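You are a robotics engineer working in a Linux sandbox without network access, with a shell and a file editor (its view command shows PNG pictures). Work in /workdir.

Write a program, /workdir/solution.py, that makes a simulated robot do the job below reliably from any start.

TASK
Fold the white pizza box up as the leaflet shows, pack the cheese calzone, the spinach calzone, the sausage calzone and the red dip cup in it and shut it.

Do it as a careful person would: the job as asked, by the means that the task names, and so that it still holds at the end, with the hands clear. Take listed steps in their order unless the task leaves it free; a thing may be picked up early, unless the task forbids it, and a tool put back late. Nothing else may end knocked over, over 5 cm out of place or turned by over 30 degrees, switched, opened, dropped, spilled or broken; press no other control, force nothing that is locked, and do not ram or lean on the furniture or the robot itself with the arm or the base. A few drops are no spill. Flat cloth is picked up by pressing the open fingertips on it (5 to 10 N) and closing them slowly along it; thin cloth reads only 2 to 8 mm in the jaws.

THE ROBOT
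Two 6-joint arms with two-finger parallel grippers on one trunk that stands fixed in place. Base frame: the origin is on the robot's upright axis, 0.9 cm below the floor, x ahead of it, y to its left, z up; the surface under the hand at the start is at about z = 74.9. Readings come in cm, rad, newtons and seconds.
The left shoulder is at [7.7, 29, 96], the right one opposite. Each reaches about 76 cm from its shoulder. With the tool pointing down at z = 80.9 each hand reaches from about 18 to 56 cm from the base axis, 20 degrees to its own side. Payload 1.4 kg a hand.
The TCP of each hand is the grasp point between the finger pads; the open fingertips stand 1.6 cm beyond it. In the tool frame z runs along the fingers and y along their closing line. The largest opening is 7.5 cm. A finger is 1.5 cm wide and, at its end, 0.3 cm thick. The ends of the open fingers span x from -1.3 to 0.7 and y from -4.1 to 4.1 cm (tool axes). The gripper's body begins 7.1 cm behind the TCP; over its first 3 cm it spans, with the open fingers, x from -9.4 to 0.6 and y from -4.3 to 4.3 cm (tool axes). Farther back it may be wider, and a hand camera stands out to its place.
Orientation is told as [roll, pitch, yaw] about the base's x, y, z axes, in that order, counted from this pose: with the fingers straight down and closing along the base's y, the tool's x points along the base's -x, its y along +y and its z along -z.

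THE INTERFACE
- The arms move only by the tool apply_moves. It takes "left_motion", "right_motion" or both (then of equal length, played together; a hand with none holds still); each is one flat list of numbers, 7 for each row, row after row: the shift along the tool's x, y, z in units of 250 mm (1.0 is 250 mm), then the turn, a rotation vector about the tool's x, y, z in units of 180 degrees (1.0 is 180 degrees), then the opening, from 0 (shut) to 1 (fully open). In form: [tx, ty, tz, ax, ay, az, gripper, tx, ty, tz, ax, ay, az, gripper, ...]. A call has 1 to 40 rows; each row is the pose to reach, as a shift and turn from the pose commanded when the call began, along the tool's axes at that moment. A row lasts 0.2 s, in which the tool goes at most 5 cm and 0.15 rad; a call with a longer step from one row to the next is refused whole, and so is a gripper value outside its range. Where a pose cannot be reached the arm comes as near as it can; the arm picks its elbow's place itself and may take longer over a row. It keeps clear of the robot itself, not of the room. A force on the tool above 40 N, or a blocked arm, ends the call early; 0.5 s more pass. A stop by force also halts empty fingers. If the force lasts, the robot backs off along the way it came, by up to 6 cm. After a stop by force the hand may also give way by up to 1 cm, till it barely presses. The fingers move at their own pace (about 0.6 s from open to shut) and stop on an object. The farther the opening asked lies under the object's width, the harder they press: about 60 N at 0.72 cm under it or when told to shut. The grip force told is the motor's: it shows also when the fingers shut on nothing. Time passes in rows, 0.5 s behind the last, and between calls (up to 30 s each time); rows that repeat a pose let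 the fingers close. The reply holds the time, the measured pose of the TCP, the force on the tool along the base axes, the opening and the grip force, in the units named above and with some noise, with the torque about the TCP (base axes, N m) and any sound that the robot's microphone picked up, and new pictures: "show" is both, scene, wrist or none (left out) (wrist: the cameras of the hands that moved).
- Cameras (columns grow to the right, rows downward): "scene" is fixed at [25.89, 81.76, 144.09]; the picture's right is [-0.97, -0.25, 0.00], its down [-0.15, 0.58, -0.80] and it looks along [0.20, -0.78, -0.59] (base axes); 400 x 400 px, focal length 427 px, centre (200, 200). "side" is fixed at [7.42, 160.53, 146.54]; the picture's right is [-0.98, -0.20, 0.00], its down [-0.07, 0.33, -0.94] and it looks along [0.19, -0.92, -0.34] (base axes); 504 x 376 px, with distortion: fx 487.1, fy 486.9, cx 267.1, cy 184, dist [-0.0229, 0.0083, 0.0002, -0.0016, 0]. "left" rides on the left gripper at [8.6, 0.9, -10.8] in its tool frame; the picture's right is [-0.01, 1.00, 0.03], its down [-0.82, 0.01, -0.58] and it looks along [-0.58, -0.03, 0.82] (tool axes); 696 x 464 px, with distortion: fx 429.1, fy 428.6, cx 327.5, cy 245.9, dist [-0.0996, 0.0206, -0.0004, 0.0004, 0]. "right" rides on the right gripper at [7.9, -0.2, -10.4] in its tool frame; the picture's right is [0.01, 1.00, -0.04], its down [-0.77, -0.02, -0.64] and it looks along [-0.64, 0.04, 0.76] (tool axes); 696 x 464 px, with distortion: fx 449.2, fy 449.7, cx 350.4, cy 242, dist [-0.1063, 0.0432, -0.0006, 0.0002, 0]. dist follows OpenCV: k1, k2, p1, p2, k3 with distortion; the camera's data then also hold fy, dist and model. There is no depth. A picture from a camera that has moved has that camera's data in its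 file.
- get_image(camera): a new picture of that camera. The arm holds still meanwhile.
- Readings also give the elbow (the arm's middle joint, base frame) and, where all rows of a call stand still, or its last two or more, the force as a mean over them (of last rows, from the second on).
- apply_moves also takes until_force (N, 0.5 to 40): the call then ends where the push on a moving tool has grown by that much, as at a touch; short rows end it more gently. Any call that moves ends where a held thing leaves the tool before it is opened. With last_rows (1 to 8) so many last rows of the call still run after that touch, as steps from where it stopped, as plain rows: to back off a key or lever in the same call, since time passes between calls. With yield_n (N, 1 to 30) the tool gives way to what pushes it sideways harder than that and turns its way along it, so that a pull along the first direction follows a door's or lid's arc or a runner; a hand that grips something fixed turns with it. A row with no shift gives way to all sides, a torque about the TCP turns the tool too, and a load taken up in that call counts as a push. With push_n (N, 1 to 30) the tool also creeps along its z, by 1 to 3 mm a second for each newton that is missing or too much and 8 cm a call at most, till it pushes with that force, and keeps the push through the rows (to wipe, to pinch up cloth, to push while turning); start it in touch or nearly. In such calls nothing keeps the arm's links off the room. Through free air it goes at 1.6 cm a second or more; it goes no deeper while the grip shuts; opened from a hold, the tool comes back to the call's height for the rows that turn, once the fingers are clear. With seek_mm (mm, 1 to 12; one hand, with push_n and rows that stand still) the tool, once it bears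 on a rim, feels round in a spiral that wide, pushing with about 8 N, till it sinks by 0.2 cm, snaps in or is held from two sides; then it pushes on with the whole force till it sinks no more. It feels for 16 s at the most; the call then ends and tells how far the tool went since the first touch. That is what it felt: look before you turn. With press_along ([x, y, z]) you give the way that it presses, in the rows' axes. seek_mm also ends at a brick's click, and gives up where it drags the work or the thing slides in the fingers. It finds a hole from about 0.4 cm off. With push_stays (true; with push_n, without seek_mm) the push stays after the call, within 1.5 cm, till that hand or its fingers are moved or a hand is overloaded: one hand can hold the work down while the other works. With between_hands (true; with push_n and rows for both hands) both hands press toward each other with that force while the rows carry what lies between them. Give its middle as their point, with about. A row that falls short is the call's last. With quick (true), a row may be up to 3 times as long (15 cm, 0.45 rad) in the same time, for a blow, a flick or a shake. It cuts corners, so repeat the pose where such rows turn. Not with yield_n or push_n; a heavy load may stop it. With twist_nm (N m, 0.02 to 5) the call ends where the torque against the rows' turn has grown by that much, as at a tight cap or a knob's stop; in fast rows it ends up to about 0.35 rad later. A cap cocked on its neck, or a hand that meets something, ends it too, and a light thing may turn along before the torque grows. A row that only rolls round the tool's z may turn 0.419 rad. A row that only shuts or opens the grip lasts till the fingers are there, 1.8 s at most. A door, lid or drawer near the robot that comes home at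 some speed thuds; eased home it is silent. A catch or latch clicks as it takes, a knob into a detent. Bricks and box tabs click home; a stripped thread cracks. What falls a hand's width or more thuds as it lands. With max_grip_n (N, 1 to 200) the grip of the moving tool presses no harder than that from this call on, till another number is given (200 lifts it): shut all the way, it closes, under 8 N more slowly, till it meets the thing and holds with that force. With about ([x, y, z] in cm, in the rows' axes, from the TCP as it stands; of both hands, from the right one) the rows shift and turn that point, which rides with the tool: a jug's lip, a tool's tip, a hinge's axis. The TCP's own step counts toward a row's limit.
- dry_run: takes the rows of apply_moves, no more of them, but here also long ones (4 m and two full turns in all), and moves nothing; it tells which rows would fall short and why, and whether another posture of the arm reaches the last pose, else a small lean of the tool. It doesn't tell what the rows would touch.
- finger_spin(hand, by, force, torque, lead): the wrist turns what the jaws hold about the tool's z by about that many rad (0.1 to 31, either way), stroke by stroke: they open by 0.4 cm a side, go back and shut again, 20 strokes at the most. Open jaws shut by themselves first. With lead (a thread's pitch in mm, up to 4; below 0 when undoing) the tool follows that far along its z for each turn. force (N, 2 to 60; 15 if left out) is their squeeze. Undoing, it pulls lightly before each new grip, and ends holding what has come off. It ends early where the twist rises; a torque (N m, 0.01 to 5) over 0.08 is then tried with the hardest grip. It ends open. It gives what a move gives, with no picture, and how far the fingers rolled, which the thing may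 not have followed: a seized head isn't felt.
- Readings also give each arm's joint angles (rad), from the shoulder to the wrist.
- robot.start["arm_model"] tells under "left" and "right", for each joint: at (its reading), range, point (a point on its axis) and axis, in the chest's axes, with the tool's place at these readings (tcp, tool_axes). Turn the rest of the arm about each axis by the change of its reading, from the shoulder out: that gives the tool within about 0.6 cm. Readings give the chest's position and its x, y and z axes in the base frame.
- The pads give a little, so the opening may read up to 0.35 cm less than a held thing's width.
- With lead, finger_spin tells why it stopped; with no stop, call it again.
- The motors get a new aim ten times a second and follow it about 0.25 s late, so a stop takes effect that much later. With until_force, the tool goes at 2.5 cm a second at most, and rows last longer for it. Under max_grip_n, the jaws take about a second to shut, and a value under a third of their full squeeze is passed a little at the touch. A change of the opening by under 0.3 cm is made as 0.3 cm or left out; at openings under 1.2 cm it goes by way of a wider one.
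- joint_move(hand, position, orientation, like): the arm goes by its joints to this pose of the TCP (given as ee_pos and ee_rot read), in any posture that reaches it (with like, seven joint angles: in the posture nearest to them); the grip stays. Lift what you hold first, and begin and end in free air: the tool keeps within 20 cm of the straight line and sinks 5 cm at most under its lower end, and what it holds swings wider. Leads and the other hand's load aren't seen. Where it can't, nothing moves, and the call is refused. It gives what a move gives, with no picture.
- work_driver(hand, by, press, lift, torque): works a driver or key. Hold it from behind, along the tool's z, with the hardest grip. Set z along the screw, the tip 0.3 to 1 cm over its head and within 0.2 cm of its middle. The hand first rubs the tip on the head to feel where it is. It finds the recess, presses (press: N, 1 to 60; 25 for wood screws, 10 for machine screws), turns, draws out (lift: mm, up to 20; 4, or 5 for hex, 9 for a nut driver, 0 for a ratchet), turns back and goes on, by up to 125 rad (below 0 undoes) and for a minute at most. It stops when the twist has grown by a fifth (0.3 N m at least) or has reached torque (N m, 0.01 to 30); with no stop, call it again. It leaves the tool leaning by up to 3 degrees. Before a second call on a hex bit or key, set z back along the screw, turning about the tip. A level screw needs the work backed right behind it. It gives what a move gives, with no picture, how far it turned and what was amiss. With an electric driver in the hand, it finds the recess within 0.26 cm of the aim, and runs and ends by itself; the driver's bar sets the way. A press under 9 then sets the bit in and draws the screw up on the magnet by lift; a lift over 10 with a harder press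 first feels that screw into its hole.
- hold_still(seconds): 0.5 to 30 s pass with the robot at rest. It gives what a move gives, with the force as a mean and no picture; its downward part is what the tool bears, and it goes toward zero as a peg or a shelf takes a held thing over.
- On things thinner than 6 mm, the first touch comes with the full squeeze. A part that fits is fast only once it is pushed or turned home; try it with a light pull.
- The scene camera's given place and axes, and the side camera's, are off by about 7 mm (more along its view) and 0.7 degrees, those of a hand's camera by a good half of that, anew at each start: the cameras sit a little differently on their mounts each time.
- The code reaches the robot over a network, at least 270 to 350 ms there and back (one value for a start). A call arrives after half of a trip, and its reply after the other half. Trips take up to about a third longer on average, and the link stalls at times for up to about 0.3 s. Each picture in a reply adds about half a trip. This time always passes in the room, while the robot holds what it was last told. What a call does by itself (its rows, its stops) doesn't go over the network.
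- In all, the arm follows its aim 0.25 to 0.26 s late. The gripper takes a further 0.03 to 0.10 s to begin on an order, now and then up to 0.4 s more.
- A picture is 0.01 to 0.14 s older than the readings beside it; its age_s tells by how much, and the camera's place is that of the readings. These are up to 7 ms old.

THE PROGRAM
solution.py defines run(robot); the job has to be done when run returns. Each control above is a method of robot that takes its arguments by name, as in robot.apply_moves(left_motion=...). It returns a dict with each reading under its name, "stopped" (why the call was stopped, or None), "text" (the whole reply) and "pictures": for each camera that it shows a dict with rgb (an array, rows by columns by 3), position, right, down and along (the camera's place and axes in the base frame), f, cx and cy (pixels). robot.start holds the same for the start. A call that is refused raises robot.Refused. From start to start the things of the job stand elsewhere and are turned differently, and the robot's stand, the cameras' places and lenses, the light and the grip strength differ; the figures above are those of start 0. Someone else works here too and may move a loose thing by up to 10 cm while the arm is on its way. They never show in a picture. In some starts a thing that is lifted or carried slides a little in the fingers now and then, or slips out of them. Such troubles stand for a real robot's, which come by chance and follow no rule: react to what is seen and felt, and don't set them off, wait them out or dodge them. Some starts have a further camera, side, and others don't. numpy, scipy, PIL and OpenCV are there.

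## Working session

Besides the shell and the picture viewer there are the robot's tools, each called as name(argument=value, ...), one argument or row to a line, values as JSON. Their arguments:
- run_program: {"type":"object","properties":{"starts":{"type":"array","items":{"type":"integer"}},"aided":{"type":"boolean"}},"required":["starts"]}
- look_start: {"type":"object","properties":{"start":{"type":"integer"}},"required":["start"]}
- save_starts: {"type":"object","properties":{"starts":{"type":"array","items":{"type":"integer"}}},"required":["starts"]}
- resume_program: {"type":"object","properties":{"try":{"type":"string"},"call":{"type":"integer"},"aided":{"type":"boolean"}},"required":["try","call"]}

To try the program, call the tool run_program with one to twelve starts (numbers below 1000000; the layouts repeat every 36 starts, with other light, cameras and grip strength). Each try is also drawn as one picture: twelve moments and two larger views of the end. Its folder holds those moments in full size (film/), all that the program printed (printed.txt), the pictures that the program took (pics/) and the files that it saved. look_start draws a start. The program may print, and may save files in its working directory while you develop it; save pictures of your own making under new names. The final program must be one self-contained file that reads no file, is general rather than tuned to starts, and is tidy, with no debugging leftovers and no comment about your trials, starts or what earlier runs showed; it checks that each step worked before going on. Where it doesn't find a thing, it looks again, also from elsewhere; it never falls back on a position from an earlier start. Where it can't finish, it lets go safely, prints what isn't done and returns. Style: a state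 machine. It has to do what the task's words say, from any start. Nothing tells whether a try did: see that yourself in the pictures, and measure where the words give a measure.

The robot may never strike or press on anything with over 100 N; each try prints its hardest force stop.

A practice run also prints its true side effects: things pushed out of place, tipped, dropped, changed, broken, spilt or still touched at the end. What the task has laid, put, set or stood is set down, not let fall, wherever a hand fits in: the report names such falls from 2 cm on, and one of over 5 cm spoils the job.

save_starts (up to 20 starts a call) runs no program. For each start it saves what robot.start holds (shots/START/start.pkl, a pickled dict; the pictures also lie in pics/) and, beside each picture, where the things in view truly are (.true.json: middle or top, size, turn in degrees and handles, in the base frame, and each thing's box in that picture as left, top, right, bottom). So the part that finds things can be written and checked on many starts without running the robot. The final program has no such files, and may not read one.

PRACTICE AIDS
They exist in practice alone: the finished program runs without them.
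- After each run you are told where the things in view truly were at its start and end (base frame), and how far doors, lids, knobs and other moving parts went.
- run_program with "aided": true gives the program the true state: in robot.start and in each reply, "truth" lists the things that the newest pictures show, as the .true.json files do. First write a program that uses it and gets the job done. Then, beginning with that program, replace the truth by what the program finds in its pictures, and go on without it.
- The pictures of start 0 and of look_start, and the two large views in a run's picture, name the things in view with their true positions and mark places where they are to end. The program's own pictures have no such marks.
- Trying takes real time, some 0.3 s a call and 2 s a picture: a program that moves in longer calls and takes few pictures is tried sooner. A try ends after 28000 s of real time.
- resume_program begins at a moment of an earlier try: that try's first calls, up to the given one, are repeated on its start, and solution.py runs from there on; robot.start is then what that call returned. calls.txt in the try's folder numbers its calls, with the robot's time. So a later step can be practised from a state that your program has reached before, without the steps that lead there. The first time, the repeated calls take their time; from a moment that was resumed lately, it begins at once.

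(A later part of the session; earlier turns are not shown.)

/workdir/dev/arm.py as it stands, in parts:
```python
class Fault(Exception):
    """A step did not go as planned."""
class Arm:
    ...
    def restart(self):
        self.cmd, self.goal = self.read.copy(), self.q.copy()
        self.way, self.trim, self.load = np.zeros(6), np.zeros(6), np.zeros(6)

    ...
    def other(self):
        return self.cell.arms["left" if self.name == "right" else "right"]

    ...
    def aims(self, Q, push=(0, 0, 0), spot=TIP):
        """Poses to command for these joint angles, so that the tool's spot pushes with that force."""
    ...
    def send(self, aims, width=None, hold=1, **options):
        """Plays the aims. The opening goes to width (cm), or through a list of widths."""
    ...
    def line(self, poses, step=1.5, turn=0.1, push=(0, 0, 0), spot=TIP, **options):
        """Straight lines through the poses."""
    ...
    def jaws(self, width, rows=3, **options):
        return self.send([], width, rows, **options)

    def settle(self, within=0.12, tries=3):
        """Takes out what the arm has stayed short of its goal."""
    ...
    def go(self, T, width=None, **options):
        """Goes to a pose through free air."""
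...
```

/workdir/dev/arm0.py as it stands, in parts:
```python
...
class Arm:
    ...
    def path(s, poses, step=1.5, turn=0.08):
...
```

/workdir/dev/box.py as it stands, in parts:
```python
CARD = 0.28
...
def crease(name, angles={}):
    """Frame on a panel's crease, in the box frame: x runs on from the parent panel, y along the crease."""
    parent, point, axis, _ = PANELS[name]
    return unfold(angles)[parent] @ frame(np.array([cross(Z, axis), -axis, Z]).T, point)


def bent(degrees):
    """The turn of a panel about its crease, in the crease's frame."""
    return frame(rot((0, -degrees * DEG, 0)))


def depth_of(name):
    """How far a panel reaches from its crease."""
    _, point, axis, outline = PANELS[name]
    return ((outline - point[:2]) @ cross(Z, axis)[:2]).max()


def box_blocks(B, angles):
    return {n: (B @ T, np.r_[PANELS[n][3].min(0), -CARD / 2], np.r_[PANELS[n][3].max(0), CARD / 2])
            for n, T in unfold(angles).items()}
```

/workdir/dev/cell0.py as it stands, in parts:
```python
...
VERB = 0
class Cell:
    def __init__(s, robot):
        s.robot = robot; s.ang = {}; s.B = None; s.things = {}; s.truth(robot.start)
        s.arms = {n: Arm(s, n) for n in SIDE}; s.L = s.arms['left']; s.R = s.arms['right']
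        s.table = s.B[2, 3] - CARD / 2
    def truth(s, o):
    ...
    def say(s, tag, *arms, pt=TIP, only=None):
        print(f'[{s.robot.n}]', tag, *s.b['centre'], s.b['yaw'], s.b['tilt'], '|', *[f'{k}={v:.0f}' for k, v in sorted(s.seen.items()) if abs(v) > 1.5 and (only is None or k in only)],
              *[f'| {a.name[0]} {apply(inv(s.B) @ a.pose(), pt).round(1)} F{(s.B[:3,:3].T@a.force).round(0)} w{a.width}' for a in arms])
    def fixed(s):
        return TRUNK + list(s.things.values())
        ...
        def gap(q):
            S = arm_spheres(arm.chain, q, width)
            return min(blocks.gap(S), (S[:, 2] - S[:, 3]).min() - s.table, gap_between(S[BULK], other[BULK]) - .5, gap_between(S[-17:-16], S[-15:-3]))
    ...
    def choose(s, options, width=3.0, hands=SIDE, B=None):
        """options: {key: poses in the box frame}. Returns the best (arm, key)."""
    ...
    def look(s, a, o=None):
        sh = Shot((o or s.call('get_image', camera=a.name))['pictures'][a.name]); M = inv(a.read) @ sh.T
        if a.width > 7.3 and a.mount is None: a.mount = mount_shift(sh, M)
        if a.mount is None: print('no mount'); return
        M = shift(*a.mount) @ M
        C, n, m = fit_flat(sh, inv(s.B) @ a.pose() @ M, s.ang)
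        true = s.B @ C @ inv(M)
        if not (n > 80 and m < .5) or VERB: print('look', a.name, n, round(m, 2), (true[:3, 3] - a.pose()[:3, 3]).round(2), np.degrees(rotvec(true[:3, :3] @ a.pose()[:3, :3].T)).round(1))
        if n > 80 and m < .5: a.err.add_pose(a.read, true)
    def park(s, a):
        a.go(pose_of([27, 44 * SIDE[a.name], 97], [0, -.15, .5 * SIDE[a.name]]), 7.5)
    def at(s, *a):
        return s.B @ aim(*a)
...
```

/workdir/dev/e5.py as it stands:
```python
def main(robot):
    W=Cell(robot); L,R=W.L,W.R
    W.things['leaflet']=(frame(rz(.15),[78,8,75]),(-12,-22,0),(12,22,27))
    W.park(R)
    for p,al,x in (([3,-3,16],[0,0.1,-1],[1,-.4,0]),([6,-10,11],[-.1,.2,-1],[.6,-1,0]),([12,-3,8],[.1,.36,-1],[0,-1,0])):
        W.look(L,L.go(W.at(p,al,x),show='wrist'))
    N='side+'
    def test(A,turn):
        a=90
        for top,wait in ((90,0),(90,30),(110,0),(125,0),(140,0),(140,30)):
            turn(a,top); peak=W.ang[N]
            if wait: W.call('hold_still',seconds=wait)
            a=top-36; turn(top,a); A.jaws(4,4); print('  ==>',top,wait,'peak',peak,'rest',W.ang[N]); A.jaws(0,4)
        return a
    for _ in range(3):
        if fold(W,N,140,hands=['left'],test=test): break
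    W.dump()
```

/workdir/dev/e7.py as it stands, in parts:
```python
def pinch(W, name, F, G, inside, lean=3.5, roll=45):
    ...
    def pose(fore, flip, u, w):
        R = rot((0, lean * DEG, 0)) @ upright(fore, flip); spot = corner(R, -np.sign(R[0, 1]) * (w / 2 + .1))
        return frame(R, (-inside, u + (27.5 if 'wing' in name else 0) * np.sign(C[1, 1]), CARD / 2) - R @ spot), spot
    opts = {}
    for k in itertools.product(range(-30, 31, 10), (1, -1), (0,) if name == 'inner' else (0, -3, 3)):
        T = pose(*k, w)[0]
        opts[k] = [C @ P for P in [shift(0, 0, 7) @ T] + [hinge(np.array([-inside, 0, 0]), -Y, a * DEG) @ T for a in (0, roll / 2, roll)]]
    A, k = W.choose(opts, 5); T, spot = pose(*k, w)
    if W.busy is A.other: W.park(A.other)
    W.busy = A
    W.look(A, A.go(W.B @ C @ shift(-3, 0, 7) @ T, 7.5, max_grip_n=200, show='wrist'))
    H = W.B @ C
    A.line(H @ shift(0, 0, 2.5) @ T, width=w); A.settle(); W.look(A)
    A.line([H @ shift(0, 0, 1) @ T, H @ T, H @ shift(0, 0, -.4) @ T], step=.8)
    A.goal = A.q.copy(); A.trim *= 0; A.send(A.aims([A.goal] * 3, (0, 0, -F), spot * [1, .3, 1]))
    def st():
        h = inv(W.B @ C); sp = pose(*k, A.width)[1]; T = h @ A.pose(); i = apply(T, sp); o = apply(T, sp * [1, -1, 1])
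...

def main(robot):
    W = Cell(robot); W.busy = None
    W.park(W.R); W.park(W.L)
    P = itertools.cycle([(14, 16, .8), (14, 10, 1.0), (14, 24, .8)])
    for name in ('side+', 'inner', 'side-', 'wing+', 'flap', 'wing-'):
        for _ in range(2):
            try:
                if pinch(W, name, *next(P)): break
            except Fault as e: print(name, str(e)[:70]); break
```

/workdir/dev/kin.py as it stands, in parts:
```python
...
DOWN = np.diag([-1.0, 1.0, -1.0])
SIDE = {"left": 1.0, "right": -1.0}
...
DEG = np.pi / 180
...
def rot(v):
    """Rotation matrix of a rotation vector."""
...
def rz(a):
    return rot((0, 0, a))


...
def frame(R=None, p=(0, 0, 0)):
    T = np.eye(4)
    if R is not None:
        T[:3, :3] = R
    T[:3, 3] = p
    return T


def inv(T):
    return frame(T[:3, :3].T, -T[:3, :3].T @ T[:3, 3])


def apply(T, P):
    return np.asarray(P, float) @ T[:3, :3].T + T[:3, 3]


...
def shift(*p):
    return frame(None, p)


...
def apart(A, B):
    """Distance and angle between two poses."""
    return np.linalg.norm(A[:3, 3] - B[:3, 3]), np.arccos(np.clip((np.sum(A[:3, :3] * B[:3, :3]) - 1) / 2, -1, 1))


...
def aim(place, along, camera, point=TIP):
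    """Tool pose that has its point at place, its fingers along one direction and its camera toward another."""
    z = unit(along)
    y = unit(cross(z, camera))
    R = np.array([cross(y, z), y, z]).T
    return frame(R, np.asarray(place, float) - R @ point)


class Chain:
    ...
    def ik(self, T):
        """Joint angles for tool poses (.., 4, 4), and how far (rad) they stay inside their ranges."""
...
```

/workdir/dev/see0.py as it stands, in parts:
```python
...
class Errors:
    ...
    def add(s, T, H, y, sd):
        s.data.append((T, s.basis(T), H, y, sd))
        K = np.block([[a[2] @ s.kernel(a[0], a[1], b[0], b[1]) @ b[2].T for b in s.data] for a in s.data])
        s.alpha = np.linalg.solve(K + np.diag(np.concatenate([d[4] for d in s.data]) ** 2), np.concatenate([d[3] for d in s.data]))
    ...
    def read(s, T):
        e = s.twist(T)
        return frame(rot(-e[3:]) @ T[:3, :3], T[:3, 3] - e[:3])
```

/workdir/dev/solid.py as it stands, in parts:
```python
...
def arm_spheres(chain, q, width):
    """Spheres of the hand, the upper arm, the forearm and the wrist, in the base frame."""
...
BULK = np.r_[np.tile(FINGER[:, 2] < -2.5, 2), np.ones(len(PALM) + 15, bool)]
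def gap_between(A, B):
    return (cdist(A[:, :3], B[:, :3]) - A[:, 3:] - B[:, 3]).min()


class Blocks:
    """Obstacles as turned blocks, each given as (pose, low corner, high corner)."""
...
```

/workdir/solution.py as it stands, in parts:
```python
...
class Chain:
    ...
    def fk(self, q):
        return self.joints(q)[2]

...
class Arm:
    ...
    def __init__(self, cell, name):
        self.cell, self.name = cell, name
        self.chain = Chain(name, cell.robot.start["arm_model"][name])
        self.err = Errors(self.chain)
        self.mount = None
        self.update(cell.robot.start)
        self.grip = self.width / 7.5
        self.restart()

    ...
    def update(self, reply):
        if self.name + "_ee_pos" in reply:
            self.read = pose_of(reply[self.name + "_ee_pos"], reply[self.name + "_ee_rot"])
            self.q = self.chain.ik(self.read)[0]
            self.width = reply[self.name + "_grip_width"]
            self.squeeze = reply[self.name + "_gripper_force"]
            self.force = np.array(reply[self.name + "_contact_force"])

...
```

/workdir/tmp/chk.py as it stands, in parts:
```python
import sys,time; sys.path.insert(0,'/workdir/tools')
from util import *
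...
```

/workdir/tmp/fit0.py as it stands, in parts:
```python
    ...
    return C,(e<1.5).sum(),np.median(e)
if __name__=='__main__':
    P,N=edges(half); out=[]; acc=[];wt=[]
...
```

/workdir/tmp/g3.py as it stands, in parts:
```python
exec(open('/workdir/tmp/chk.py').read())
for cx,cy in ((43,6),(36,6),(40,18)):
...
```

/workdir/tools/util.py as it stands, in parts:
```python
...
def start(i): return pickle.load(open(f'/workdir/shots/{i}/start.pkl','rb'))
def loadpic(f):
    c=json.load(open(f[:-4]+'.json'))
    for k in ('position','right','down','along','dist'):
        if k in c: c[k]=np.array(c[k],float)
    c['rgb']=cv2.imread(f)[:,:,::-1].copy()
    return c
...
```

```bash
cd /workdir && cat > dev/ops1.py <<'E'
def upright(fore, flip):
    """Tool orientation in a crease's frame: closing across the crease, leaning along it."""
    return aim((0, 0, 0), (0, np.tan(fore * DEG), -1), (0, flip, 0))[:3, :3]


def corner(R, y):
    return np.array([.55 if R[2, 0] < 0 else -.35, y, 1.45])


def stances(tilts=(0, 15, 30, 45), spins=8):
    out = []
    for t in tilts:
        for a in np.arange(0, 360, 45 if t else 360):
            z = rot(rz(a * DEG) @ Y * t * DEG) 
            out += [(t, z @ rz(s * 2 * np.pi / spins) @ DOWN) for s in range(spins)]
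    return out


def holder_for(W, A, poses, width, spots, F=18):
    """Best pose for the other hand: closed fingertips on one of the spots, clear of A's poses."""
    Hd = A.other; S = np.vstack([arm_spheres(A.chain, q, width)[BULK] for q in A.chain.ik(np.array(poses))[0]])
    opts = [(t, W.B @ frame(R, np.r_[p, CARD / 2] - R @ corner(R, 0))) for p in spots for t, R in stances()]
    T = np.array([o[1] for o in opts]); Q, room = Hd.chain.ik(T); room = np.minimum(room, Hd.chain.ik(shift(0, 0, 7) @ T)[1])
    top = np.minimum(room / .3, 1) - np.array([o[0] for o in opts]) * .006
    blocks = Blocks(W.fixed() + [b for n, b in box_blocks(W.B, W.ang).items()]); best = (0, None)
    for i in np.argsort(-top):
        if top[i] <= best[0]: break
        s = arm_spheres(Hd.chain, Q[i], 0)[BULK]
        v = min(top[i], (blocks.gap(s) - 1) / 2)
        if v > best[0]: v = min(v, (gap_between(s, S) - 1.5) / 3)
        if v > best[0]: best = (v, T[i])
    return best


def press(A, T, F):
    A.go(shift(0, 0, 4) @ T, 0, max_grip_n=200); A.line([shift(0, 0, 1) @ T, T, shift(0, 0, -.4) @ T], step=.8)
    A.goal = A.q.copy(); A.trim *= 0; A.send(A.aims([A.goal] * 3, (0, 0, -F)))


def hook(W, name, P=11, top=50, lean=5, Fh=20):
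    C = crease(name, W.ang); D = depth_of(name) - (.28 if name == 'inner' else 0); w = 7.5; mid = (27.5 if 'wing' in name else 0) * np.sign(C[1, 1])
    def pose(fore, flip, u, x, z):
        R = rot((0, lean * DEG, 0)) @ upright(fore, flip); spot = corner(R, np.sign(R[0, 1]) * (w / 2 + .1))
        return frame(R, (x, u + mid, z) - R @ spot), spot
    arc = lambda a: (D * np.cos(a * DEG), D * np.sin(a * DEG) - CARD / 2)
    opts = {k: [C @ pose(*k, *p)[0] for p in ((D + 1, 6), (D + 1, 0), arc(top))] for k in itertools.product(range(-30, 31, 10), (1, -1), (0,) if name == 'inner' else (0, -3, 3))}
    best = (0,)
    for hand in SIDE:
        try: A, k = W.choose(opts, 7.5, [hand])
        except Fault: continue
        spots = [apply(C, (-d, k[2] + mid + e, 0))[:2] for d in ((12, 15, 18) if name != 'inner' else (15, 18, 21, 24)) for e in (0,)]
        v, Th = holder_for(W, A, W.B @ np.array(opts[k]), 7.5, spots)
        if v > best[0]: best = (v, A, k, Th)
    if not best[0]: raise Fault('no holder')
    v, A, k, Th = best; spot = pose(*k, 0, 0)[1]
    for a in W.arms.values():
        if a.q[0] * SIDE[a.name] < 0.2: W.park(a)
    press(A.other, Th, Fh); b0 = W.B[:3, 3].copy()
    W.look(A, A.go(W.B @ C @ pose(*k, D - 2, 6)[0], 7.5, max_grip_n=200, show='wrist'))
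    H = W.B @ C; at = lambda x, z: H @ pose(*k, x, z)[0]
    A.line(at(D + 1, 2.5)); A.settle(); W.look(A)
    def st():
        o = apply(inv(W.B @ C) @ A.pose(), spot); a = W.ang[name] + (W.ang['rim'] if name == 'inner' else 0); f = H[:3, :3].T @ A.force
        return f'[a{a:.0f} f{f[0]:.0f},{f[2]:.0f} o{o[0]:.1f},{o[2]:.1f} d{np.linalg.norm(W.B[:3,3]-b0):.1f}]'
    A.line([at(D + 1, .8), at(D + 1, -.5)], step=.8); z0 = apply(inv(H) @ A.pose(), spot)[2] + CARD / 2; out = [st()]
    A.line(at(D, z0 - CARD / 2), step=.4, push=H[:3, :3] @ (-P, 0, -4), spot=spot, hold=2); out.append(st())
    x0 = apply(inv(H) @ A.pose(), spot)[0] - D; last = 0
    for to in (8, 17, 30, top):
        for t in np.linspace(last, to, 4)[1:]:
            A.pending = A.aims(A.chain.ik(A.err.read(at(*np.add(arc(t), (x0, z0))))[None])[0], H[:3, :3] @ bent(t)[:3, :3] @ (-P, 0, 3), spot) if t == np.linspace(last, to, 4)[1] else A.pending + A.aims(A.chain.ik(A.err.read(at(*np.add(arc(t), (x0, z0))))[None])[0], H[:3, :3] @ bent(t)[:3, :3] @ (-P, 0, 3), spot)
        A.send(A.pending); last = to; out.append(st())
        if W.ang[name] + (W.ang['rim'] if name == 'inner' else 0) < 2 and to > 10: break
    A.line(shift(0, 0, 2) @ A.pose()); A.line(shift(0, 0, 3) @ A.pose())
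    A.other.line(shift(0, 0, 5) @ A.other.pose())
    print('hook', name, A.name[0], k, round(v, 1), P, *out, 'rest', W.ang[name])
    return W.ang[name] + (W.ang['rim'] if name == 'inner' else 0) > 8
E
python3 - <<'E'
s=open('/workdir/dev/e7.py').read()
p=s[:s.index('def main')]
open('/workdir/dev/pin0.py','w').write(p.replace("if W.busy is A.other: W.park(A.other)","if A.other.q[0] * SIDE[A.other.name] < .2: W.park(A.other)"))
open('/workdir/dev/e7.py','w').write('''
def main(robot):
    W = Cell(robot); W.busy = None
    for A in (W.L, W.R):
        W.park(A.other)
        for p, h in (((0, 0, 0), 15), ((0, 0, 0), 12)):
            opts = {(0, t, s, y): [aim((0, y, h), (0, 0, -1) if t == 0 else W.B[:3,:3].T @ (np.sin(t * DEG), 0, -np.cos(t * DEG)), rz(s * 45 * DEG) @ X)] for t in (0, 15) for s in range(8) for y in ((-8, -4) if A is W.L else (20, 24)) if s % 4 == (0 if h == 15 else 2)}
            W.look(A, A.go(W.B @ opts[W.choose(opts, 7.5, [A.name])[1]][0], 7.5, show='wrist'))
    for name in ('side+', 'side-', 'wing+', 'flap', 'wing-', 'inner'):
        for f in (lambda: hook(W, name), lambda: pinch(W, name, 22, 16, 1.0)):
            try:
                if f(): break
            except Fault as e: print(name, str(e)[:70])
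''')
s=open('/workdir/dev/cell0.py').read()
s=s.replace("if not (n > 80 and m < .5) or VERB","if not (n > 45 and m < .5) or VERB").replace("if n > 80 and m < .5: a.err","if n > 45 and m < .5 and apart(true, a.pose())[1] < .12: a.err")
open('/workdir/dev/cell0.py','w').write(s)
E
./mk kin cam box solid see0 arm cell0 ops1 pin0 e7
```

```text
(no output)
```

run_program(
  starts=[0],
  aided=true,
)

```text
start 0: the program ran to its end; ended at 3 s after 1 calls; force stops 0; side effects: none; picture: runs/021_start0/film.png
truly, at the start (base frame, cm): white pizza box middle [38.6, 2.3, 75.1], turned 165.0 degrees; cheese calzone middle [63.3, 34.3, 75.9], turned 14.0 degrees; white pizza box inside top [38.5, 2.2, 75.2], turned 165.0 degrees; spinach calzone middle [59.8, -45.5, 75.9], turned 137.0 degrees; sausage calzone middle [36.9, 34.8, 75.9], turned -119.0 degrees; red dip cup middle [25.4, -41.6, 76.2], turned 39.0 degrees; white pizza box right front ear middle [29.7, 18.5, 75.1], turned to -0.0 degrees (shut 90.0, open 0.0); white pizza box lid middle [31.8, -22.9, 75.1], turned to 0.0 degrees (shut 90.0, open 0.0); white pizza box back wall middle [35.1, -10.5, 75.1], turned to -0.0 degrees (shut 90.0, open 0.0); white pizza box right side middle [26.2, 5.7, 75.1], turned to 0.0 degrees (shut 90.0, open 0.0); white pizza box right lid wing middle [20.3, -20.2, 75.1], turned to 0.0 degrees (shut 90.0, open 0.0); white pizza box right back ear middle [22.8, -7.1, 75.1], turned to 0.0 degrees (shut 90.0, open 0.0); white pizza box front wall middle [42.0, 15.2, 75.1], turned to -0.0 degrees (shut 90.0, open 0.0); white pizza box wall top middle [42.8, 18.1, 75.1], turned to -0.0 degrees (shut 90.0, open 0.0); white pizza box inner wall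 middle [43.6, 20.9, 75.1], turned to 0.0 degrees (shut 90.0, open 0.0); white pizza box left lid wing middle [43.1, -26.3, 75.1], turned to 0.0 degrees (shut 90.0, open 0.0)
truly, at the end (base frame, cm): white pizza box middle [38.6, 2.3, 75.1], turned 165.0 degrees; cheese calzone middle [63.3, 34.3, 75.9], turned 14.0 degrees; white pizza box inside top [38.5, 2.2, 75.2], turned 165.0 degrees; spinach calzone middle [59.8, -45.5, 75.9], turned 137.0 degrees; sausage calzone middle [36.9, 34.8, 75.9], turned -119.0 degrees; red dip cup middle [25.4, -41.6, 76.2], turned 39.0 degrees; white pizza box lid flap middle [28.6, -34.8, 75.1], turned to 0.0 degrees (shut 90.0, open 0.0); white pizza box right front ear middle [29.7, 18.5, 75.1], turned to -0.0 degrees (shut 90.0, open 0.0); white pizza box right side middle [26.2, 5.7, 75.1], turned to 0.0 degrees (shut 90.0, open 0.0); white pizza box front wall middle [42.0, 15.2, 75.1], turned to -0.0 degrees (shut 90.0, open 0.0); white pizza box wall top middle [42.8, 18.1, 75.1], turned to -0.0 degrees (shut 90.0, open 0.0); white pizza box inner wall middle [43.6, 20.9, 75.1], turned to 0.0 degrees (shut 90.0, open 0.0); white pizza box lid middle [31.8, -22.9, 75.1], turned to 0.0 degrees (shut 90.0, open 0.0); white pizza box left lid wing middle [43.1, -26.3, 75.1], turned to 0.0 degrees (shut 90.0, open 0.0); white pizza box right back ear middle [22.8, -7.1, 75.1], turned to 0.0 degrees (shut 90.0, open 0.0); white pizza box right lid wing middle [20.3, -20.2, 75.1], turned to 0.0 degrees (shut 90.0, open 0.0)
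truly, parts that move: white pizza box right front ear turns from 90 (shut) to 0 (open) degrees: -0 at the start, -0 to -0 on the way, -0 at the end; white pizza box lid turns from 90 (shut) to 0 (open) degrees: 0 at the start, 0 to 0 on the way, 0 at the end; white pizza box back wall turns from 90 (shut) to 0 (open) degrees: -0 at the start, -0 to -0 on the way, -0 at the end; white pizza box right side turns from 90 (shut) to 0 (open) degrees: 0 at the start, 0 to 0 on the way, 0 at the end; white pizza box right lid wing turns from 90 (shut) to 0 (open) degrees: 0 at the start, 0 to 0 on the way, 0 at the end; white pizza box right back ear turns from 90 (shut) to 0 (open) degrees: 0 at the start, 0 to 0 on the way, 0 at the end; white pizza box front wall turns from 90 (shut) to 0 (open) degrees: -0 at the start, -0 to -0 on the way, -0 at the end; white pizza box wall top turns from 90 (shut) to 0 (open) degrees: -0 at the start, -0 to -0 on the way, -0 at the end
  File "solution.py", line 860, in run
    main(r)
  File "solution.py", line 824, in main
    W.look(A, A.go(W.B @ opts[W.choose(opts, 7.5, [A.name])[1]][0], 7.5, show='wrist'))
  File "solution.py", line 666, in choose
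    Q, room = s.arms[h].chain.ik(P); room = np.where(np.abs(np.diff(Q, axis=1)).max((1, 2)) < 2, room.min(1), -1)
    return umr_maximum(a, axis, None, out, keepdims, initial, where)
ValueError: zero-size array to reduction operation maximum which has no identity
calls 1 cpu 0.0
```

```bash
cd /workdir && cat > tools/mock.py <<'E'
"""Kinematic stand-in for smoke tests: python3 tools/mock.py START"""
import sys; sys.path.insert(0,'/workdir/tools')
from util import *
import os
os.chdir('/workdir/tmp')
G={}; exec(compile(open('/workdir/solution.py').read(),'solution.py','exec'),G)
frame,rot,inv,pose_of,rpy_of=[G[k] for k in 'frame rot inv pose_of rpy_of'.split()]
class Mock:
    class Refused(Exception): pass
    def __init__(s,i):
        s.start=start(i); s.start['truth']=list(truth(i).values()); s.T={h:pose_of(s.start[h+'_ee_pos'],s.start[h+'_ee_rot']) for h in('left','right')}; s.w={h:7.5 for h in s.T}
        s.M={}
        for h in s.T:
            p=s.start['pictures'][h]; s.M[h]=inv(s.T[h])@frame(np.array([p['right'],p['down'],p['along']]).T,p['position'])
        s.ch={h:G['Chain'](h,s.start['arm_model'][h]) for h in s.T}; s.q={h:s.ch[h].ik(s.T[h])[0] for h in s.T}; s.cmd=dict(s.T); s.t=0
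    def reply(s,cams=()):
        o=dict(stopped=None,text='',truth=s.start['truth'],pictures={},clock=s.t)
        for h,T in s.T.items():
            o.update({h+'_ee_pos':T[:3,3].tolist(),h+'_ee_rot':rpy_of(T).tolist(),h+'_grip_width':s.w[h],h+'_gripper_force':10.,h+'_contact_force':[0,0,0]})
        for c in cams:
            p=dict(s.start['pictures'][c])
            if c in s.T: C=s.T[c]@s.M[c]; p.update(position=C[:3,3],right=C[:3,0],down=C[:3,1],along=C[:3,2])
            o['pictures'][c]=p
        return o
    def apply_moves(s,show='none',**kw):
        hs=[h for h in s.T if h+'_motion' in kw]
        for h in hs:
            R=np.array(kw[h+'_motion']).reshape(-1,7); assert len(R)<=40 and 0<=R[:,6].min() and R[:,6].max()<=1, R[:,6]; last=np.eye(4)
            for r in R:
                D=frame(rot(r[3:6]*np.pi),r[:3]*25); d,a=G['apart'](D,last); last=D
                if d>5.001 or a>.1501: raise s.Refused('step')
                q=s.ch[h].ik(s.cmd[h]@D)[0]; dead=G['Arm'].DEAD; s.q[h]=np.clip(s.q[h],q-dead,q+dead)
            s.cmd[h]=s.cmd[h]@D; s.T[h]=s.ch[h].fk(s.q[h]); s.w[h]=R[-1,6]*7.5
        s.t+=len(R)*.2+.9
        return s.reply(hs*(show in('wrist','both'))+['scene']*(show in('scene','both')))
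    def get_image(s,camera): return s.reply([camera])
    def hold_still(s,seconds): return s.reply()
if __name__=='__main__':
    for i in sys.argv[1:]: G['run'](Mock(int(i)))
E
sed -i 's/np.abs(np.diff(Q, axis=1)).max((1, 2))/np.abs(np.diff(Q, axis=1)).max((1, 2), initial=0)/' dev/cell0.py
./mk kin cam box solid see0 arm cell0 ops1 pin0 e7; python3 tools/mock.py 0 | grep -v '^look\|no mount' | cut -c1-150
```

```text
hook side+ l (30, -1, -3) 0.9 11 [a0 f0,0 o6.3,-0.5 d0.0] [a0 f0,0 o-1.5,1.1 d0.0] [a0 f0,0 o-11.0,5.4 d0.0] [a0 f0,0 o-10.6,5.4 d0.0] rest 0.0
side+ r (-10, 1, 3) (22, 16, 1.0) [a0 w7.32 g10 f0 i0.5,-4.7 o-4.8] [a0 w3.52 g10 f0 i2.4,-4.7 o-4.8] [a0 w3.52 g10 f0 i3.5,-8.1 o-7.6] [a0 w3.52 g10 
  File "solution.py", line 828, in main
    if f(): break
  File "solution.py", line 826, in <lambda>
    for f in (lambda: hook(W, name), lambda: pinch(W, name, 22, 16, 1.0)):
  File "solution.py", line 765, in hook
    A.line([at(D + 1, .8), at(D + 1, -.5)], step=.8); z0 = apply(inv(H) @ A.pose(), spot)[2] + CARD / 2; out = [st()]
  File "solution.py", line 763, in st
    o = apply(inv(W.B @ C) @ A.pose(), spot); a = W.ang[name] + (W.ang['rim'] if name == 'inner' else 0); f = H[:3, :3].T @ A.force
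KeyError: 'side-'
calls 41 cpu 1.3
```

```bash
cd /workdir && sed -i 's/s.robot = robot; s.ang = {}/s.robot = robot; s.ang = {n: 0.0 for n in PANELS}/' dev/cell0.py && sed -i 's/(12, 15, 18) if name/(15, 18) if name/' dev/ops1.py
./mk kin cam box solid see0 arm cell0 ops1 pin0 e7; python3 tools/mock.py 0 | grep -v '^look\|no mount' | cut -c1-100
```

```text
hook side+ l (30, -1, -3) 0.9 11 [a0 f0,0 o6.3,-0.5 d0.0] [a0 f0,0 o-1.5,1.1 d0.0] [a0 f0,0 o-11.0,5
side+ r (-10, 1, 3) (22, 16, 1.0) [a0 w7.32 g10 f0 i0.5,-4.7 o-4.8] [a0 w3.52 g10 f0 i2.4,-4.7 o-4.8
hook side- r (30, -1, 0) 1.0 11 [a0 f0,0 o6.3,-0.5 d0.0] [a0 f0,0 o-2.7,-3.8 d0.0] [a0 f0,0 o-10.7,-
side- left arm: no free way
wing+ no holder
wing+ no way
flap left arm: no free way
flap left arm: no free way
wing- left arm: no free way
wing- left arm: no free way
inner left arm: no free way
inner l (0, 1, 0) (22, 16, 1.0) [a0 w7.27 g10 f0 i-1.0,-4.9 o-5.3] [a0 w3.47 g10 f0 i0.9,-5.0 o-5.2]
calls 60 cpu 31.9
```

run_program(
  starts=[0],
  aided=true,
)

```text
start 0: the program ran to its end; ended at 327 s after 135 calls; force stops 0; side effects: calzone meat on the floor; picture: runs/022_start0/film.png
truly, at the start (base frame, cm): white pizza box middle [38.6, 2.3, 75.1], turned 165.0 degrees; cheese calzone middle [63.3, 34.3, 75.9], turned 14.0 degrees; white pizza box inside top [38.5, 2.2, 75.2], turned 165.0 degrees; spinach calzone middle [59.8, -45.5, 75.9], turned 137.0 degrees; sausage calzone middle [36.9, 34.8, 75.9], turned -119.0 degrees; red dip cup middle [25.4, -41.6, 76.2], turned 39.0 degrees; white pizza box right front ear middle [29.7, 18.5, 75.1], turned to -0.0 degrees (shut 90.0, open 0.0); white pizza box lid middle [31.8, -22.9, 75.1], turned to 0.0 degrees (shut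 90.0, open 0.0); white pizza box back wall middle [35.1, -10.5, 75.1], turned to -0.0 degrees (shut 90.0, open 0.0); white pizza box right side middle [26.2, 5.7, 75.1], turned to 0.0 degrees (shut 90.0, open 0.0); white pizza box right lid wing middle [20.3, -20.2, 75.1], turned to 0.0 degrees (shut 90.0, open 0.0); white pizza box right back ear middle [22.8, -7.1, 75.1], turned to 0.0 degrees (shut 90.0, open 0.0); white pizza box front wall middle [42.0, 15.2, 75.1], turned to -0.0 degrees (shut 90.0, open 0.0); white pizza box wall top middle [42.8, 18.1, 75.1], turned to -0.0 degrees (shut 90.0, open 0.0); white pizza box inner wall middle [43.6, 20.9, 75.1], turned to 0.0 degrees (shut 90.0, open 0.0); white pizza box left lid wing middle [43.1, -26.3, 75.1], turned to 0.0 degrees (shut 90.0, open 0.0)
truly, at the end (base frame, cm): white pizza box middle [39.7, 23.2, 75.1], turned 179.0 degrees; cheese calzone middle [63.9, 36.8, 75.9], turned -19.0 degrees; white pizza box inside top [39.7, 23.0, 75.2], turned 179.0 degrees; spinach calzone middle [59.8, -45.5, 75.9], turned 137.0 degrees; sausage calzone middle [9.1, 47.5, 1.9], turned 110.0 degrees; red dip cup middle [25.4, -41.6, 76.2], turned 39.0 degrees; white pizza box inner wall middle [39.9, 42.4, 75.1], turned to 0.3 degrees (shut 90.0, open 0.0); white pizza box wall top middle [39.8, 39.5, 75.1], turned to -0.1 degrees (shut 90.0, open 0.0); white pizza box right front ear middle [27.2, 36.6, 76.0], turned to 1.3 degrees (shut 90.0, open 0.0); white pizza box front wall middle [39.8, 36.5, 75.1], turned to -0.1 degrees (shut 90.0, open 0.0); white pizza box left front ear middle [52.6, 36.3, 75.5], turned to 0.0 degrees (shut 90.0, open 0.0); white pizza box right side middle [27.0, 23.3, 75.9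], turned to 17.9 degrees (shut 90.0, open 0.0); white pizza box left side middle [52.5, 23.1, 75.5], turned to 9.7 degrees (shut 90.0, open 0.0); white pizza box lid flap middle [39.3, -15.1, 75.9], turned to 22.0 degrees (shut 90.0, open 0.0); white pizza box right back ear middle [26.9, 10.1, 75.9], turned to -0.0 degrees (shut 90.0, open 0.0); white pizza box back wall middle [39.6, 9.9, 75.1], turned to 0.0 degrees (shut 90.0, open 0.0)
truly, parts that move: white pizza box right front ear turns from 90 (shut) to 0 (open) degrees: -0 at the start, -0 to 4.2 on the way, 1.3 at the end; white pizza box lid turns from 90 (shut) to 0 (open) degrees: 0 at the start, 0 to 0 on the way, -0 at the end; white pizza box back wall turns from 90 (shut) to 0 (open) degrees: -0 at the start, -0 to 0.3 on the way, 0 at the end; white pizza box right side turns from 90 (shut) to 0 (open) degrees: 0 at the start, 0 to 44.9 on the way, 17.9 at the end; white pizza box right lid wing turns from 90 (shut) to 0 (open) degrees: 0 at the start, 0 to 0.1 on the way, 0.1 at the end; white pizza box right back ear turns from 90 (shut) to 0 (open) degrees: 0 at the start, 0 to 0 on the way, -0 at the end; white pizza box front wall turns from 90 (shut) to 0 (open) degrees: -0 at the start, -0.1 to 6.4 on the way, -0.1 at the end; white pizza box wall top turns from 90 (shut) to 0 (open) degrees: -0 at the start, -0.1 to 3.2 on the way, -0.1 at the end
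hook side+ l (30, -1, -3) 0.9 11 [a0 f1,11 o7.0,0.1 d0.0] [a0 f12,2 o5.0,0.2 d0.3] [a9 f7,-6 o4.8,1.2 d1.3] [a11 f7,-8 o4.9,1.7 d1.4] [a0 f2,-2 o-1.2,5.1 d1.4] rest 0.1
side+ r (-10, 1, 3) (22, 16, 1.0) [a0 w7.44 g0 f26 i-0.9,0.0 o-0.3] [a0 w5.10 g11 f27 i0.2,-0.1 o-0.3] [a5 w5.10 g10 f26 i0.2,-0.0 o0.3] [a14 w5.04 g18 f25 i0.2,0.0 o1.1] [a26 w5.01 g14 f24 i-0.0,0.1 o2.2] [a45 w4.95 g10 f23 i-0.2,0.2 o3.7] rest 18.0
side- no holder
side- r (30, -1, -3) (22, 16, 1.0) [a1 w7.44 g0 f27 i-1.3,-0.4 o-0.8] [a1 w6.21 g10 f26 i-1.2,-0.4 o-0.8] [a7 w6.15 g14 f20 i-1.4,-0.4 o-0.2] [a18 w6.09 g12 f20 i-1.6,-0.5 o0.7] [a10 w5.25 g0 f22 i-1.0,-0.5 o1.6] rest 9.7
wing+ no holder
wing+ no way
look right 24 0.64 [ 4.61  6.03 -2.64] [-40.2  20.2 -20.7]
look right 24 0.52 [-1.78  1.23 -1.07] [-13.2 -15.6  -1.9]
hook flap r (-30, -1, 3) 0.8 11 [a0 f-1,6 o5.5,0.6 d0.0] [a0 f12,-2 o3.9,0.6 d0.0] [a7 f12,-4 o3.9,1.2 d0.3] [a10 f11,-3 o3.9,1.4 d0.4] [a14 f11,-4 o3.8,1.8 d0.5] [a23 f12,-2 o3.6,2.4 d0.8] rest 5.7
look right 0 9 [-0.54  0.23  0.35] [-0.6 -0.5 -1.3]
look right 0 9 [0. 0. 0.] [-0. -0.  0.]
flap r (-20, -1, 3) (22, 16, 1.0) [a6 w6.45 g0 f22 i-0.8,0.4 o0.2] [a6 w4.32 g12 f22 i0.1,0.3 o0.2] [a10 w4.32 g12 f19 i-0.0,0.3 o0.6] [a20 w4.26 g18 f20 i-0.1,0.3 o1.3] [a32 w4.20 g13 f21 i-0.2,0.3 o2.1] [a50 w4.05 g13 f20 i-0.2,0.4 o3.3] rest 22.0
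wing- left arm: , approached as far as the arm can: row 3 (row 3: the arm wo
look right 33 0.21 [-0.42 -0.15  0.17] [-0.4 -1.7  0.4]
look right 36 0.06 [-0.18  0.43 -1.72] [-13.5  -2.8  -1.9]
wing- r (20, 1, 0) (22, 16, 1.0) [a0 w6.45 g0 f24 i-1.3,-0.3 o-0.7] [a0 w5.31 g14 f23 i-1.4,-0.3 o-0.7] [a8 w5.31 g13 f20 i-1.4,-0.3 o-0.0] [a0 w3.18 g0 f22 i-1.1,-0.2 o0.4] rest 0.1
hook inner l (0, 1, 0) 0.9 11 [a0 f-1,5 o6.6,-0.1 d0.0] [a0 f13,8 o4.9,-0.1 d0.0] [a-0 f12,-2 o4.8,0.3 d0.0] [a0 f14,-2 o4.7,0.6 d0.0] rest 0.9
   ## heard: thud
inner l (0, 1, 0) (22, 16, 1.0) [a1 w7.47 g0 f13 i0.2,0.1 o1.0] [a1 w3.45 g1 f8 i0.6,0.1 o0.5] [a1 w3.45 g0 f-2 i0.8,0.3 o1.5] rest 0.3
calls 135 cpu 3.1
```

View /workdir/runs/022_start0/film.png

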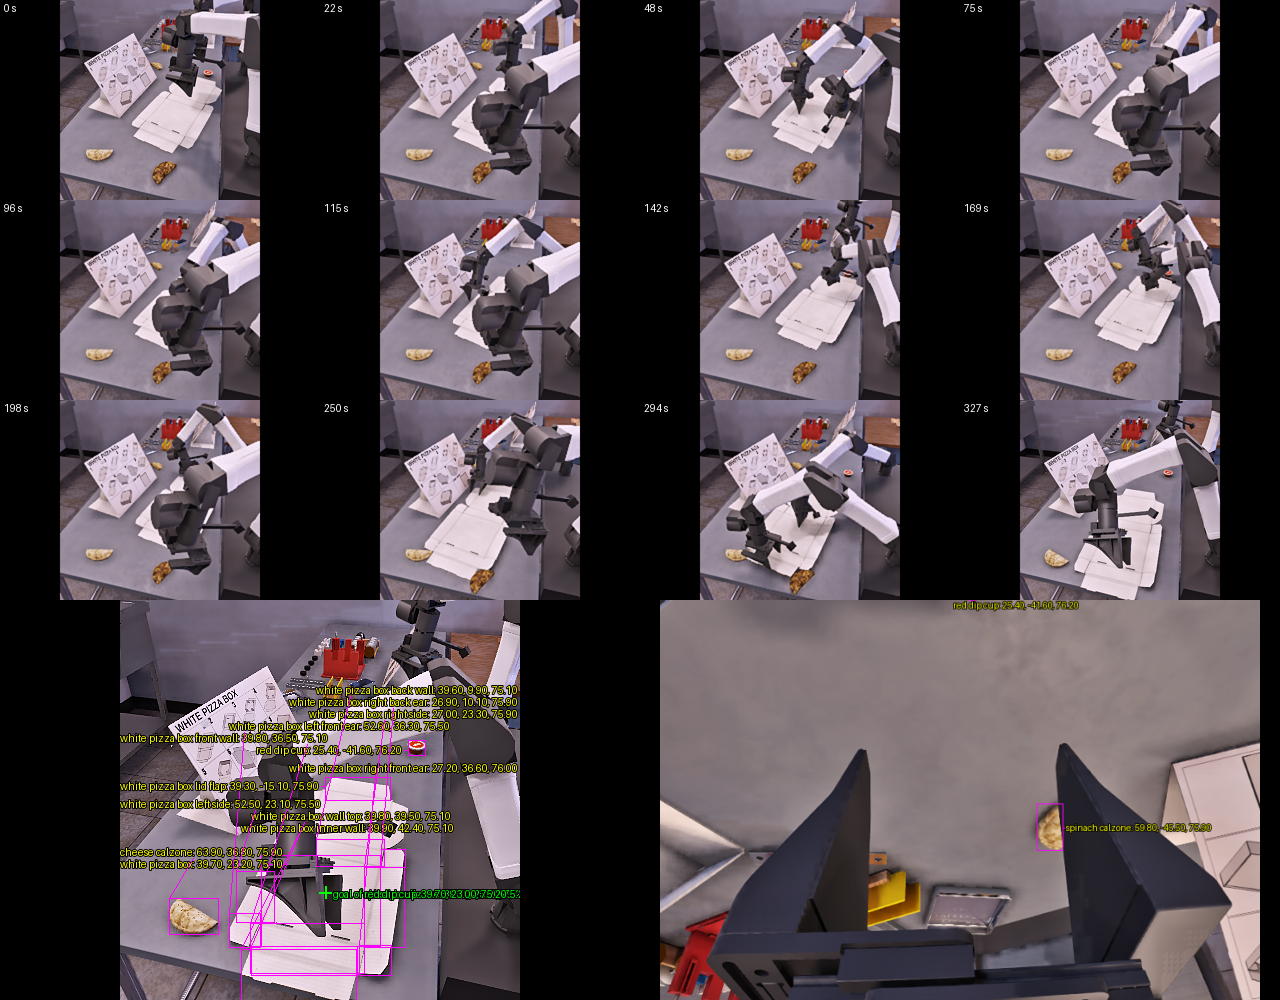

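```bash
cd /workdir && python3 - <<'E'
s=open('dev/ops1.py').read()
s=s[:s.index('def hook(')]
s+='''
def lift_off(A, up=5):
    A.restart(); A.line(shift(0, 0, up) @ A.pose(), max_grip_n=200)


def fold(W, name, top, hands=SIDE, F=21, roll=48, lean=4.5, test=None):
    C = crease(name, W.ang); D = depth_of(name) - (.28 if name == 'inner' else 0); inside = 6.75 - D if D > 5 else 1.7; w = D + inside + .75
    mid = (27.5 if 'wing' in name else 0) * np.sign(C[1, 1])
    def pinch_pose(fore, flip, u, w, x, t, z=CARD / 2):
        R = rot((0, -t * DEG, 0)) @ upright(fore, flip); spot = corner(R, -np.sign(upright(fore, flip)[0, 1]) * (w / 2 + .1))
        return frame(R, (x, u + mid, z) - R @ spot), spot
    def grip_pose(fore, flip, u, a, r=2.6):
        R = upright(fore, flip)
        return bent(a - 90) @ frame(R, (0, u + mid, r) - R @ corner(R, 0))
    opts = {}
    for k in itertools.product(range(-30, 31, 10), (1, -1), (0,) if name == 'inner' else (0, -3, 3)):
        opts[k] = [C @ P for P in [pinch_pose(*k, w, -inside, -lean, 6)[0]] + [pinch_pose(*k, w, -inside, t)[0] for t in (-lean, roll / 2, roll)] + [grip_pose(*k, a) for a in (top, 90)] + [grip_pose(*k, 90, 7)]]
    A, k = W.choose(opts, 5, hands)
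    if A.other.q[0] * SIDE[A.other.name] < .2: W.park(A.other)
    ang = lambda: W.ang[name] + (W.ang['rim'] if name == 'inner' else 0)
    def st():
        h = inv(W.B @ C); sp = pinch_pose(*k, A.width, 0, 0)[1]; T = h @ A.pose(); i = apply(T, sp); o = apply(T, sp * [1, -1, 1])
        out.append(f'[a{ang():.0f} w{A.width:.2f} g{A.squeeze:.0f} f{A.force[2]:.0f} i{i[0]:.1f},{i[2]:.1f} o{o[2]:.1f}]')
    out = []
    W.look(A, A.go(W.B @ C @ pinch_pose(*k, 7.5, -4, -lean, 7)[0], 7.5, max_grip_n=200, show='wrist'))
    H = W.B @ C
    if ang() < 15:
        T, spot = pinch_pose(*k, w, -inside, -lean)
        A.line(H @ shift(0, 0, 2.5) @ T, width=w); A.settle(); W.look(A); H = W.B @ C
        A.line([H @ shift(0, 0, 1) @ T, H @ T, H @ shift(0, 0, -.4) @ T], step=.8)
        A.goal = A.q.copy(); A.trim *= 0; A.send(A.aims([A.goal] * 3, (0, 0, -F), spot * [1, -.2, 1])); st()
        c = apply(inv(H) @ A.pose(), spot); drag = .35
        A.jaws(D + inside - .55, 1, max_grip_n=35); st()
        w0 = A.width; spot = pinch_pose(*k, w0, 0, 0)[1]; T0 = A.pose(); c = apply(T0, spot); A.goal = A.q.copy(); last = 0
        def at(t):
            wt = np.interp(t, (0, 3, 24), (w0, w0 - .3, D - .05)); sp = pinch_pose(*k, wt, 0, 0)[1]
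            R = rot(-H[:3, 1] * t * DEG) @ T0[:3, :3]
            return frame(R, c + H[:3, 0] * (w0 - wt) - R @ sp), wt
        try:
            for to in (3, 12, 24, roll):
                P = [at(t) for t in np.linspace(last, to, max(3, int((to - last) / 3) + 1))[1:]]; last = to
                A.line([p[0] for p in P], push=(0, 0, -F), spot=spot, width=[p[1] for p in P]); st()
                if A.squeeze < 1 and to > 10: break
        except Fault as e: out.append(str(e)[:50])
        A.line(shift(0, 0, 1.2) @ A.pose(), width=7.5, max_grip_n=200, hold=2)
        print(name, A.name[0], k, *out, 'rest', ang()); out = []
        if ang() < 12:
            lift_off(A); return False
    H = W.B @ C; a0 = ang(); L0 = D * np.sin(a0 * DEG) - .45
    def scissor(a):
        L = np.interp(a, (a0, 45, 90), (L0, L0 + .3, 2.9)); wa = L / np.tan(a * DEG) + CARD
        return H @ shift(D * np.cos(a * DEG) - wa / 2 + .1, 0, 0) @ grip_pose(*k, 90, D * np.sin(a * DEG) - L), wa
    T, wa = scissor(a0)
    A.line([shift(0, 0, 2) @ T], step=1); A.line(T, step=.7); A.settle(); st()
    A.jaws(wa, 1); st(); last = a0
    for to in (38, 55, 72, 90):
        P = [scissor(a) for a in np.linspace(last, to, 6)[1:]]; last = to
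        A.line([p[0] for p in P], width=[p[1] - .3 for p in P] if to < 90 else [P[0][1], 0], max_grip_n=50); st()
    print('  scissor', *out)
    def turn(a, b, **kw): A.line([H @ grip_pose(*k, t, D - 2.9) for t in np.linspace(a, b, int(abs(b - a) / 7) + 2)[1:]], turn=.15, **kw)
    if test: a = test(A, turn)
    else:
        turn(90, top); pk = ang(); a = top - 40; turn(top, a)
    A.jaws(3, 2, max_grip_n=200); A.line(H @ grip_pose(*k, a, D + 3), show='wrist'); W.say('folded ' + name + ('' if test else f' peak {pk}'))
    return True
'''
open('dev/ops1.py','w').write(s)
s=open('dev/e5.py').read()
s=s.replace("A.jaws(4,4)","A.jaws(4,1)").replace("A.jaws(0,4)","A.jaws(0,1)")
open('dev/e5.py','w').write(s)
E
./mk kin cam box solid see0 arm cell0 ops1 e5; python3 tools/mock.py 17 | grep -v '^look\|no mount' | cut -c1-100
```

```text
side+ l (30, -1, -3) [a0 w7.50 g10 f0 i1.7,-4.5 o-4.4] [a0 w6.20 g10 f0 i2.4,-4.4 o-4.4] [a0 w5.90 g
side+ l (30, -1, -3) [a0 w7.50 g10 f0 i2.1,-4.8 o-4.6] [a0 w6.20 g10 f0 i2.8,-4.8 o-4.6] [a0 w5.90 g
side+ l (30, -1, -3) [a0 w7.50 g10 f0 i1.9,-4.5 o-4.4] [a0 w6.20 g10 f0 i2.6,-4.5 o-4.4] [a0 w5.90 g
dump 42
calls 42 cpu 1.2
```

run_program(
  starts=[17],
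  aided=true,
)

```text
start 17: the program ran to its end; ended at 68 s after 41 calls; force stops 0; side effects: none; picture: runs/023_start17/film.png
truly, at the start (base frame, cm): white pizza box middle [43.9, 6.2, 75.1], turned -168.0 degrees; cheese calzone middle [25.9, 32.6, 76.0], turned -116.0 degrees; white pizza box inside top [43.9, 6.0, 75.2], turned -168.0 degrees; spinach calzone middle [46.2, 42.5, 76.0], turned 97.0 degrees; sausage calzone middle [65.9, -33.4, 76.0], turned -55.0 degrees; red dip cup middle [38.4, -35.6, 76.2], turned -74.0 degrees; white pizza box right back ear middle [34.1, -9.4, 75.1], turned to 0.0 degrees (shut 90.0, open 0.0); white pizza box front wall middle [41.1, 19.2, 75.1], turned to -0.0 degrees (shut 90.0, open 0.0); white pizza box right front ear middle [28.6, 16.5, 75.1], turned to -0.0 degrees (shut 90.0, open 0.0); white pizza box wall top middle [40.4, 22.2, 75.1], turned to -0.0 degrees (shut 90.0, open 0.0); white pizza box inner wall middle [39.8, 25.0, 75.1], turned to 0.0 degrees (shut 90.0, open 0.0); white pizza box right side middle [31.3, 3.5, 75.1], turned to 0.0 degrees (shut 90.0, open 0.0); white pizza box right lid wing middle [37.8, -22.2, 75.1], turned to 0.0 degrees (shut 90.0, open 0.0); white pizza box back wall middle [46.6, -6.8, 75.1], turned to -0.0 degrees (shut 90.0, open 0.0); white pizza box left front ear middle [53.6, 21.8, 75.1], turned to -0.0 degrees (shut 90.0, open 0.0); white pizza box lid middle [49.3, -19.3, 75.1], turned to 0.0 degrees (shut 90.0, open 0.0)
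truly, at the end (base frame, cm): white pizza box middle [43.1, 6.7, 75.1], turned -169.0 degrees; cheese calzone middle [25.9, 32.6, 76.0], turned -116.0 degrees; white pizza box inside top [43.1, 6.6, 75.2], turned -169.0 degrees; spinach calzone middle [46.2, 42.5, 76.0], turned 97.0 degrees; sausage calzone middle [65.9, -33.4, 76.0], turned -55.0 degrees; red dip cup middle [38.4, -35.6, 76.2], turned -74.0 degrees; white pizza box right side middle [30.5, 4.2, 75.1], turned to 0.0 degrees (shut 90.0, open 0.0); white pizza box right front ear middle [27.9, 17.2, 75.1], turned to 0.0 degrees (shut 90.0, open 0.0); white pizza box right back ear middle [33.2, -8.8, 75.1], turned to 0.0 degrees (shut 90.0, open 0.0); white pizza box front wall middle [40.5, 19.8, 75.1], turned to 0.0 degrees (shut 90.0, open 0.0); white pizza box back wall middle [45.8, -6.3, 75.1], turned to -0.0 degrees (shut 90.0, open 0.0); white pizza box wall top middle [39.9, 22.7, 75.1], turned to 0.0 degrees (shut 90.0, open 0.0); white pizza box inner wall middle [39.3, 25.6, 75.1], turned to 0.0 degrees (shut 90.0, open 0.0); white pizza box left side middle [55.7, 9.3, 75.1], turned to 0.0 degrees (shut 90.0, open 0.0); white pizza box right lid wing middle [36.8, -21.6, 75.1], turned to 0.0 degrees (shut 90.0, open 0.0); white pizza box left front ear middle [53.0, 22.3, 75.1], turned to 0.0 degrees (shut 90.0, open 0.0)
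truly, parts that move: white pizza box right back ear turns from 90 (shut) to 0 (open) degrees: 0 at the start, 0 to 0 on the way, 0 at the end; white pizza box front wall turns from 90 (shut) to 0 (open) degrees: -0 at the start, -0 to -0 on the way, 0 at the end; white pizza box right front ear turns from 90 (shut) to 0 (open) degrees: -0 at the start, -0 to -0 on the way, 0 at the end; white pizza box wall top turns from 90 (shut) to 0 (open) degrees: -0 at the start, -0 to -0 on the way, 0 at the end; white pizza box inner wall turns from 90 (shut) to 0 (open) degrees: 0 at the start, 0 to 0 on the way, 0 at the end; white pizza box right side turns from 90 (shut) to 0 (open) degrees: 0 at the start, 0 to 0.1 on the way, 0 at the end; white pizza box right lid wing turns from 90 (shut) to 0 (open) degrees: 0 at the start, 0 to 0 on the way, 0 at the end; white pizza box back wall turns from 90 (shut) to 0 (open) degrees: -0 at the start, -0 to -0 on the way, -0 at the end
side+ l (30, -1, -3) [a0 w7.47 g0 f26 i-1.1,-0.2 o-0.6] [a0 w6.30 g3 f26 i-0.4,-0.3 o-0.6] [a0 w5.97 g0 f27 i-0.4,-0.3 o-0.4] [a0 w5.64 g0 f27 i-0.5,-0.2 o0.7] rest 0.0
side+ l (30, -1, 0) [a0 w7.47 g0 f19 i-1.5,0.4 o-0.2] [a0 w6.21 g2 f21 i-0.6,0.2 o-0.2] [a0 w5.88 g0 f19 i-0.4,0.1 o0.1] [a0 w5.52 g0 f18 i-0.5,0.2 o1.1] rest 0.0
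side+ l (30, -1, 0) [a0 w7.50 g0 f19 i-1.2,0.2 o-0.2] [a0 w6.24 g4 f19 i-0.7,0.1 o-0.2] [a0 w5.91 g0 f18 i-0.6,0.1 o0.1] [a0 w5.55 g0 f19 i-0.6,0.2 o1.0] rest 0.0
dump 41
calls 41 cpu 0.9
```

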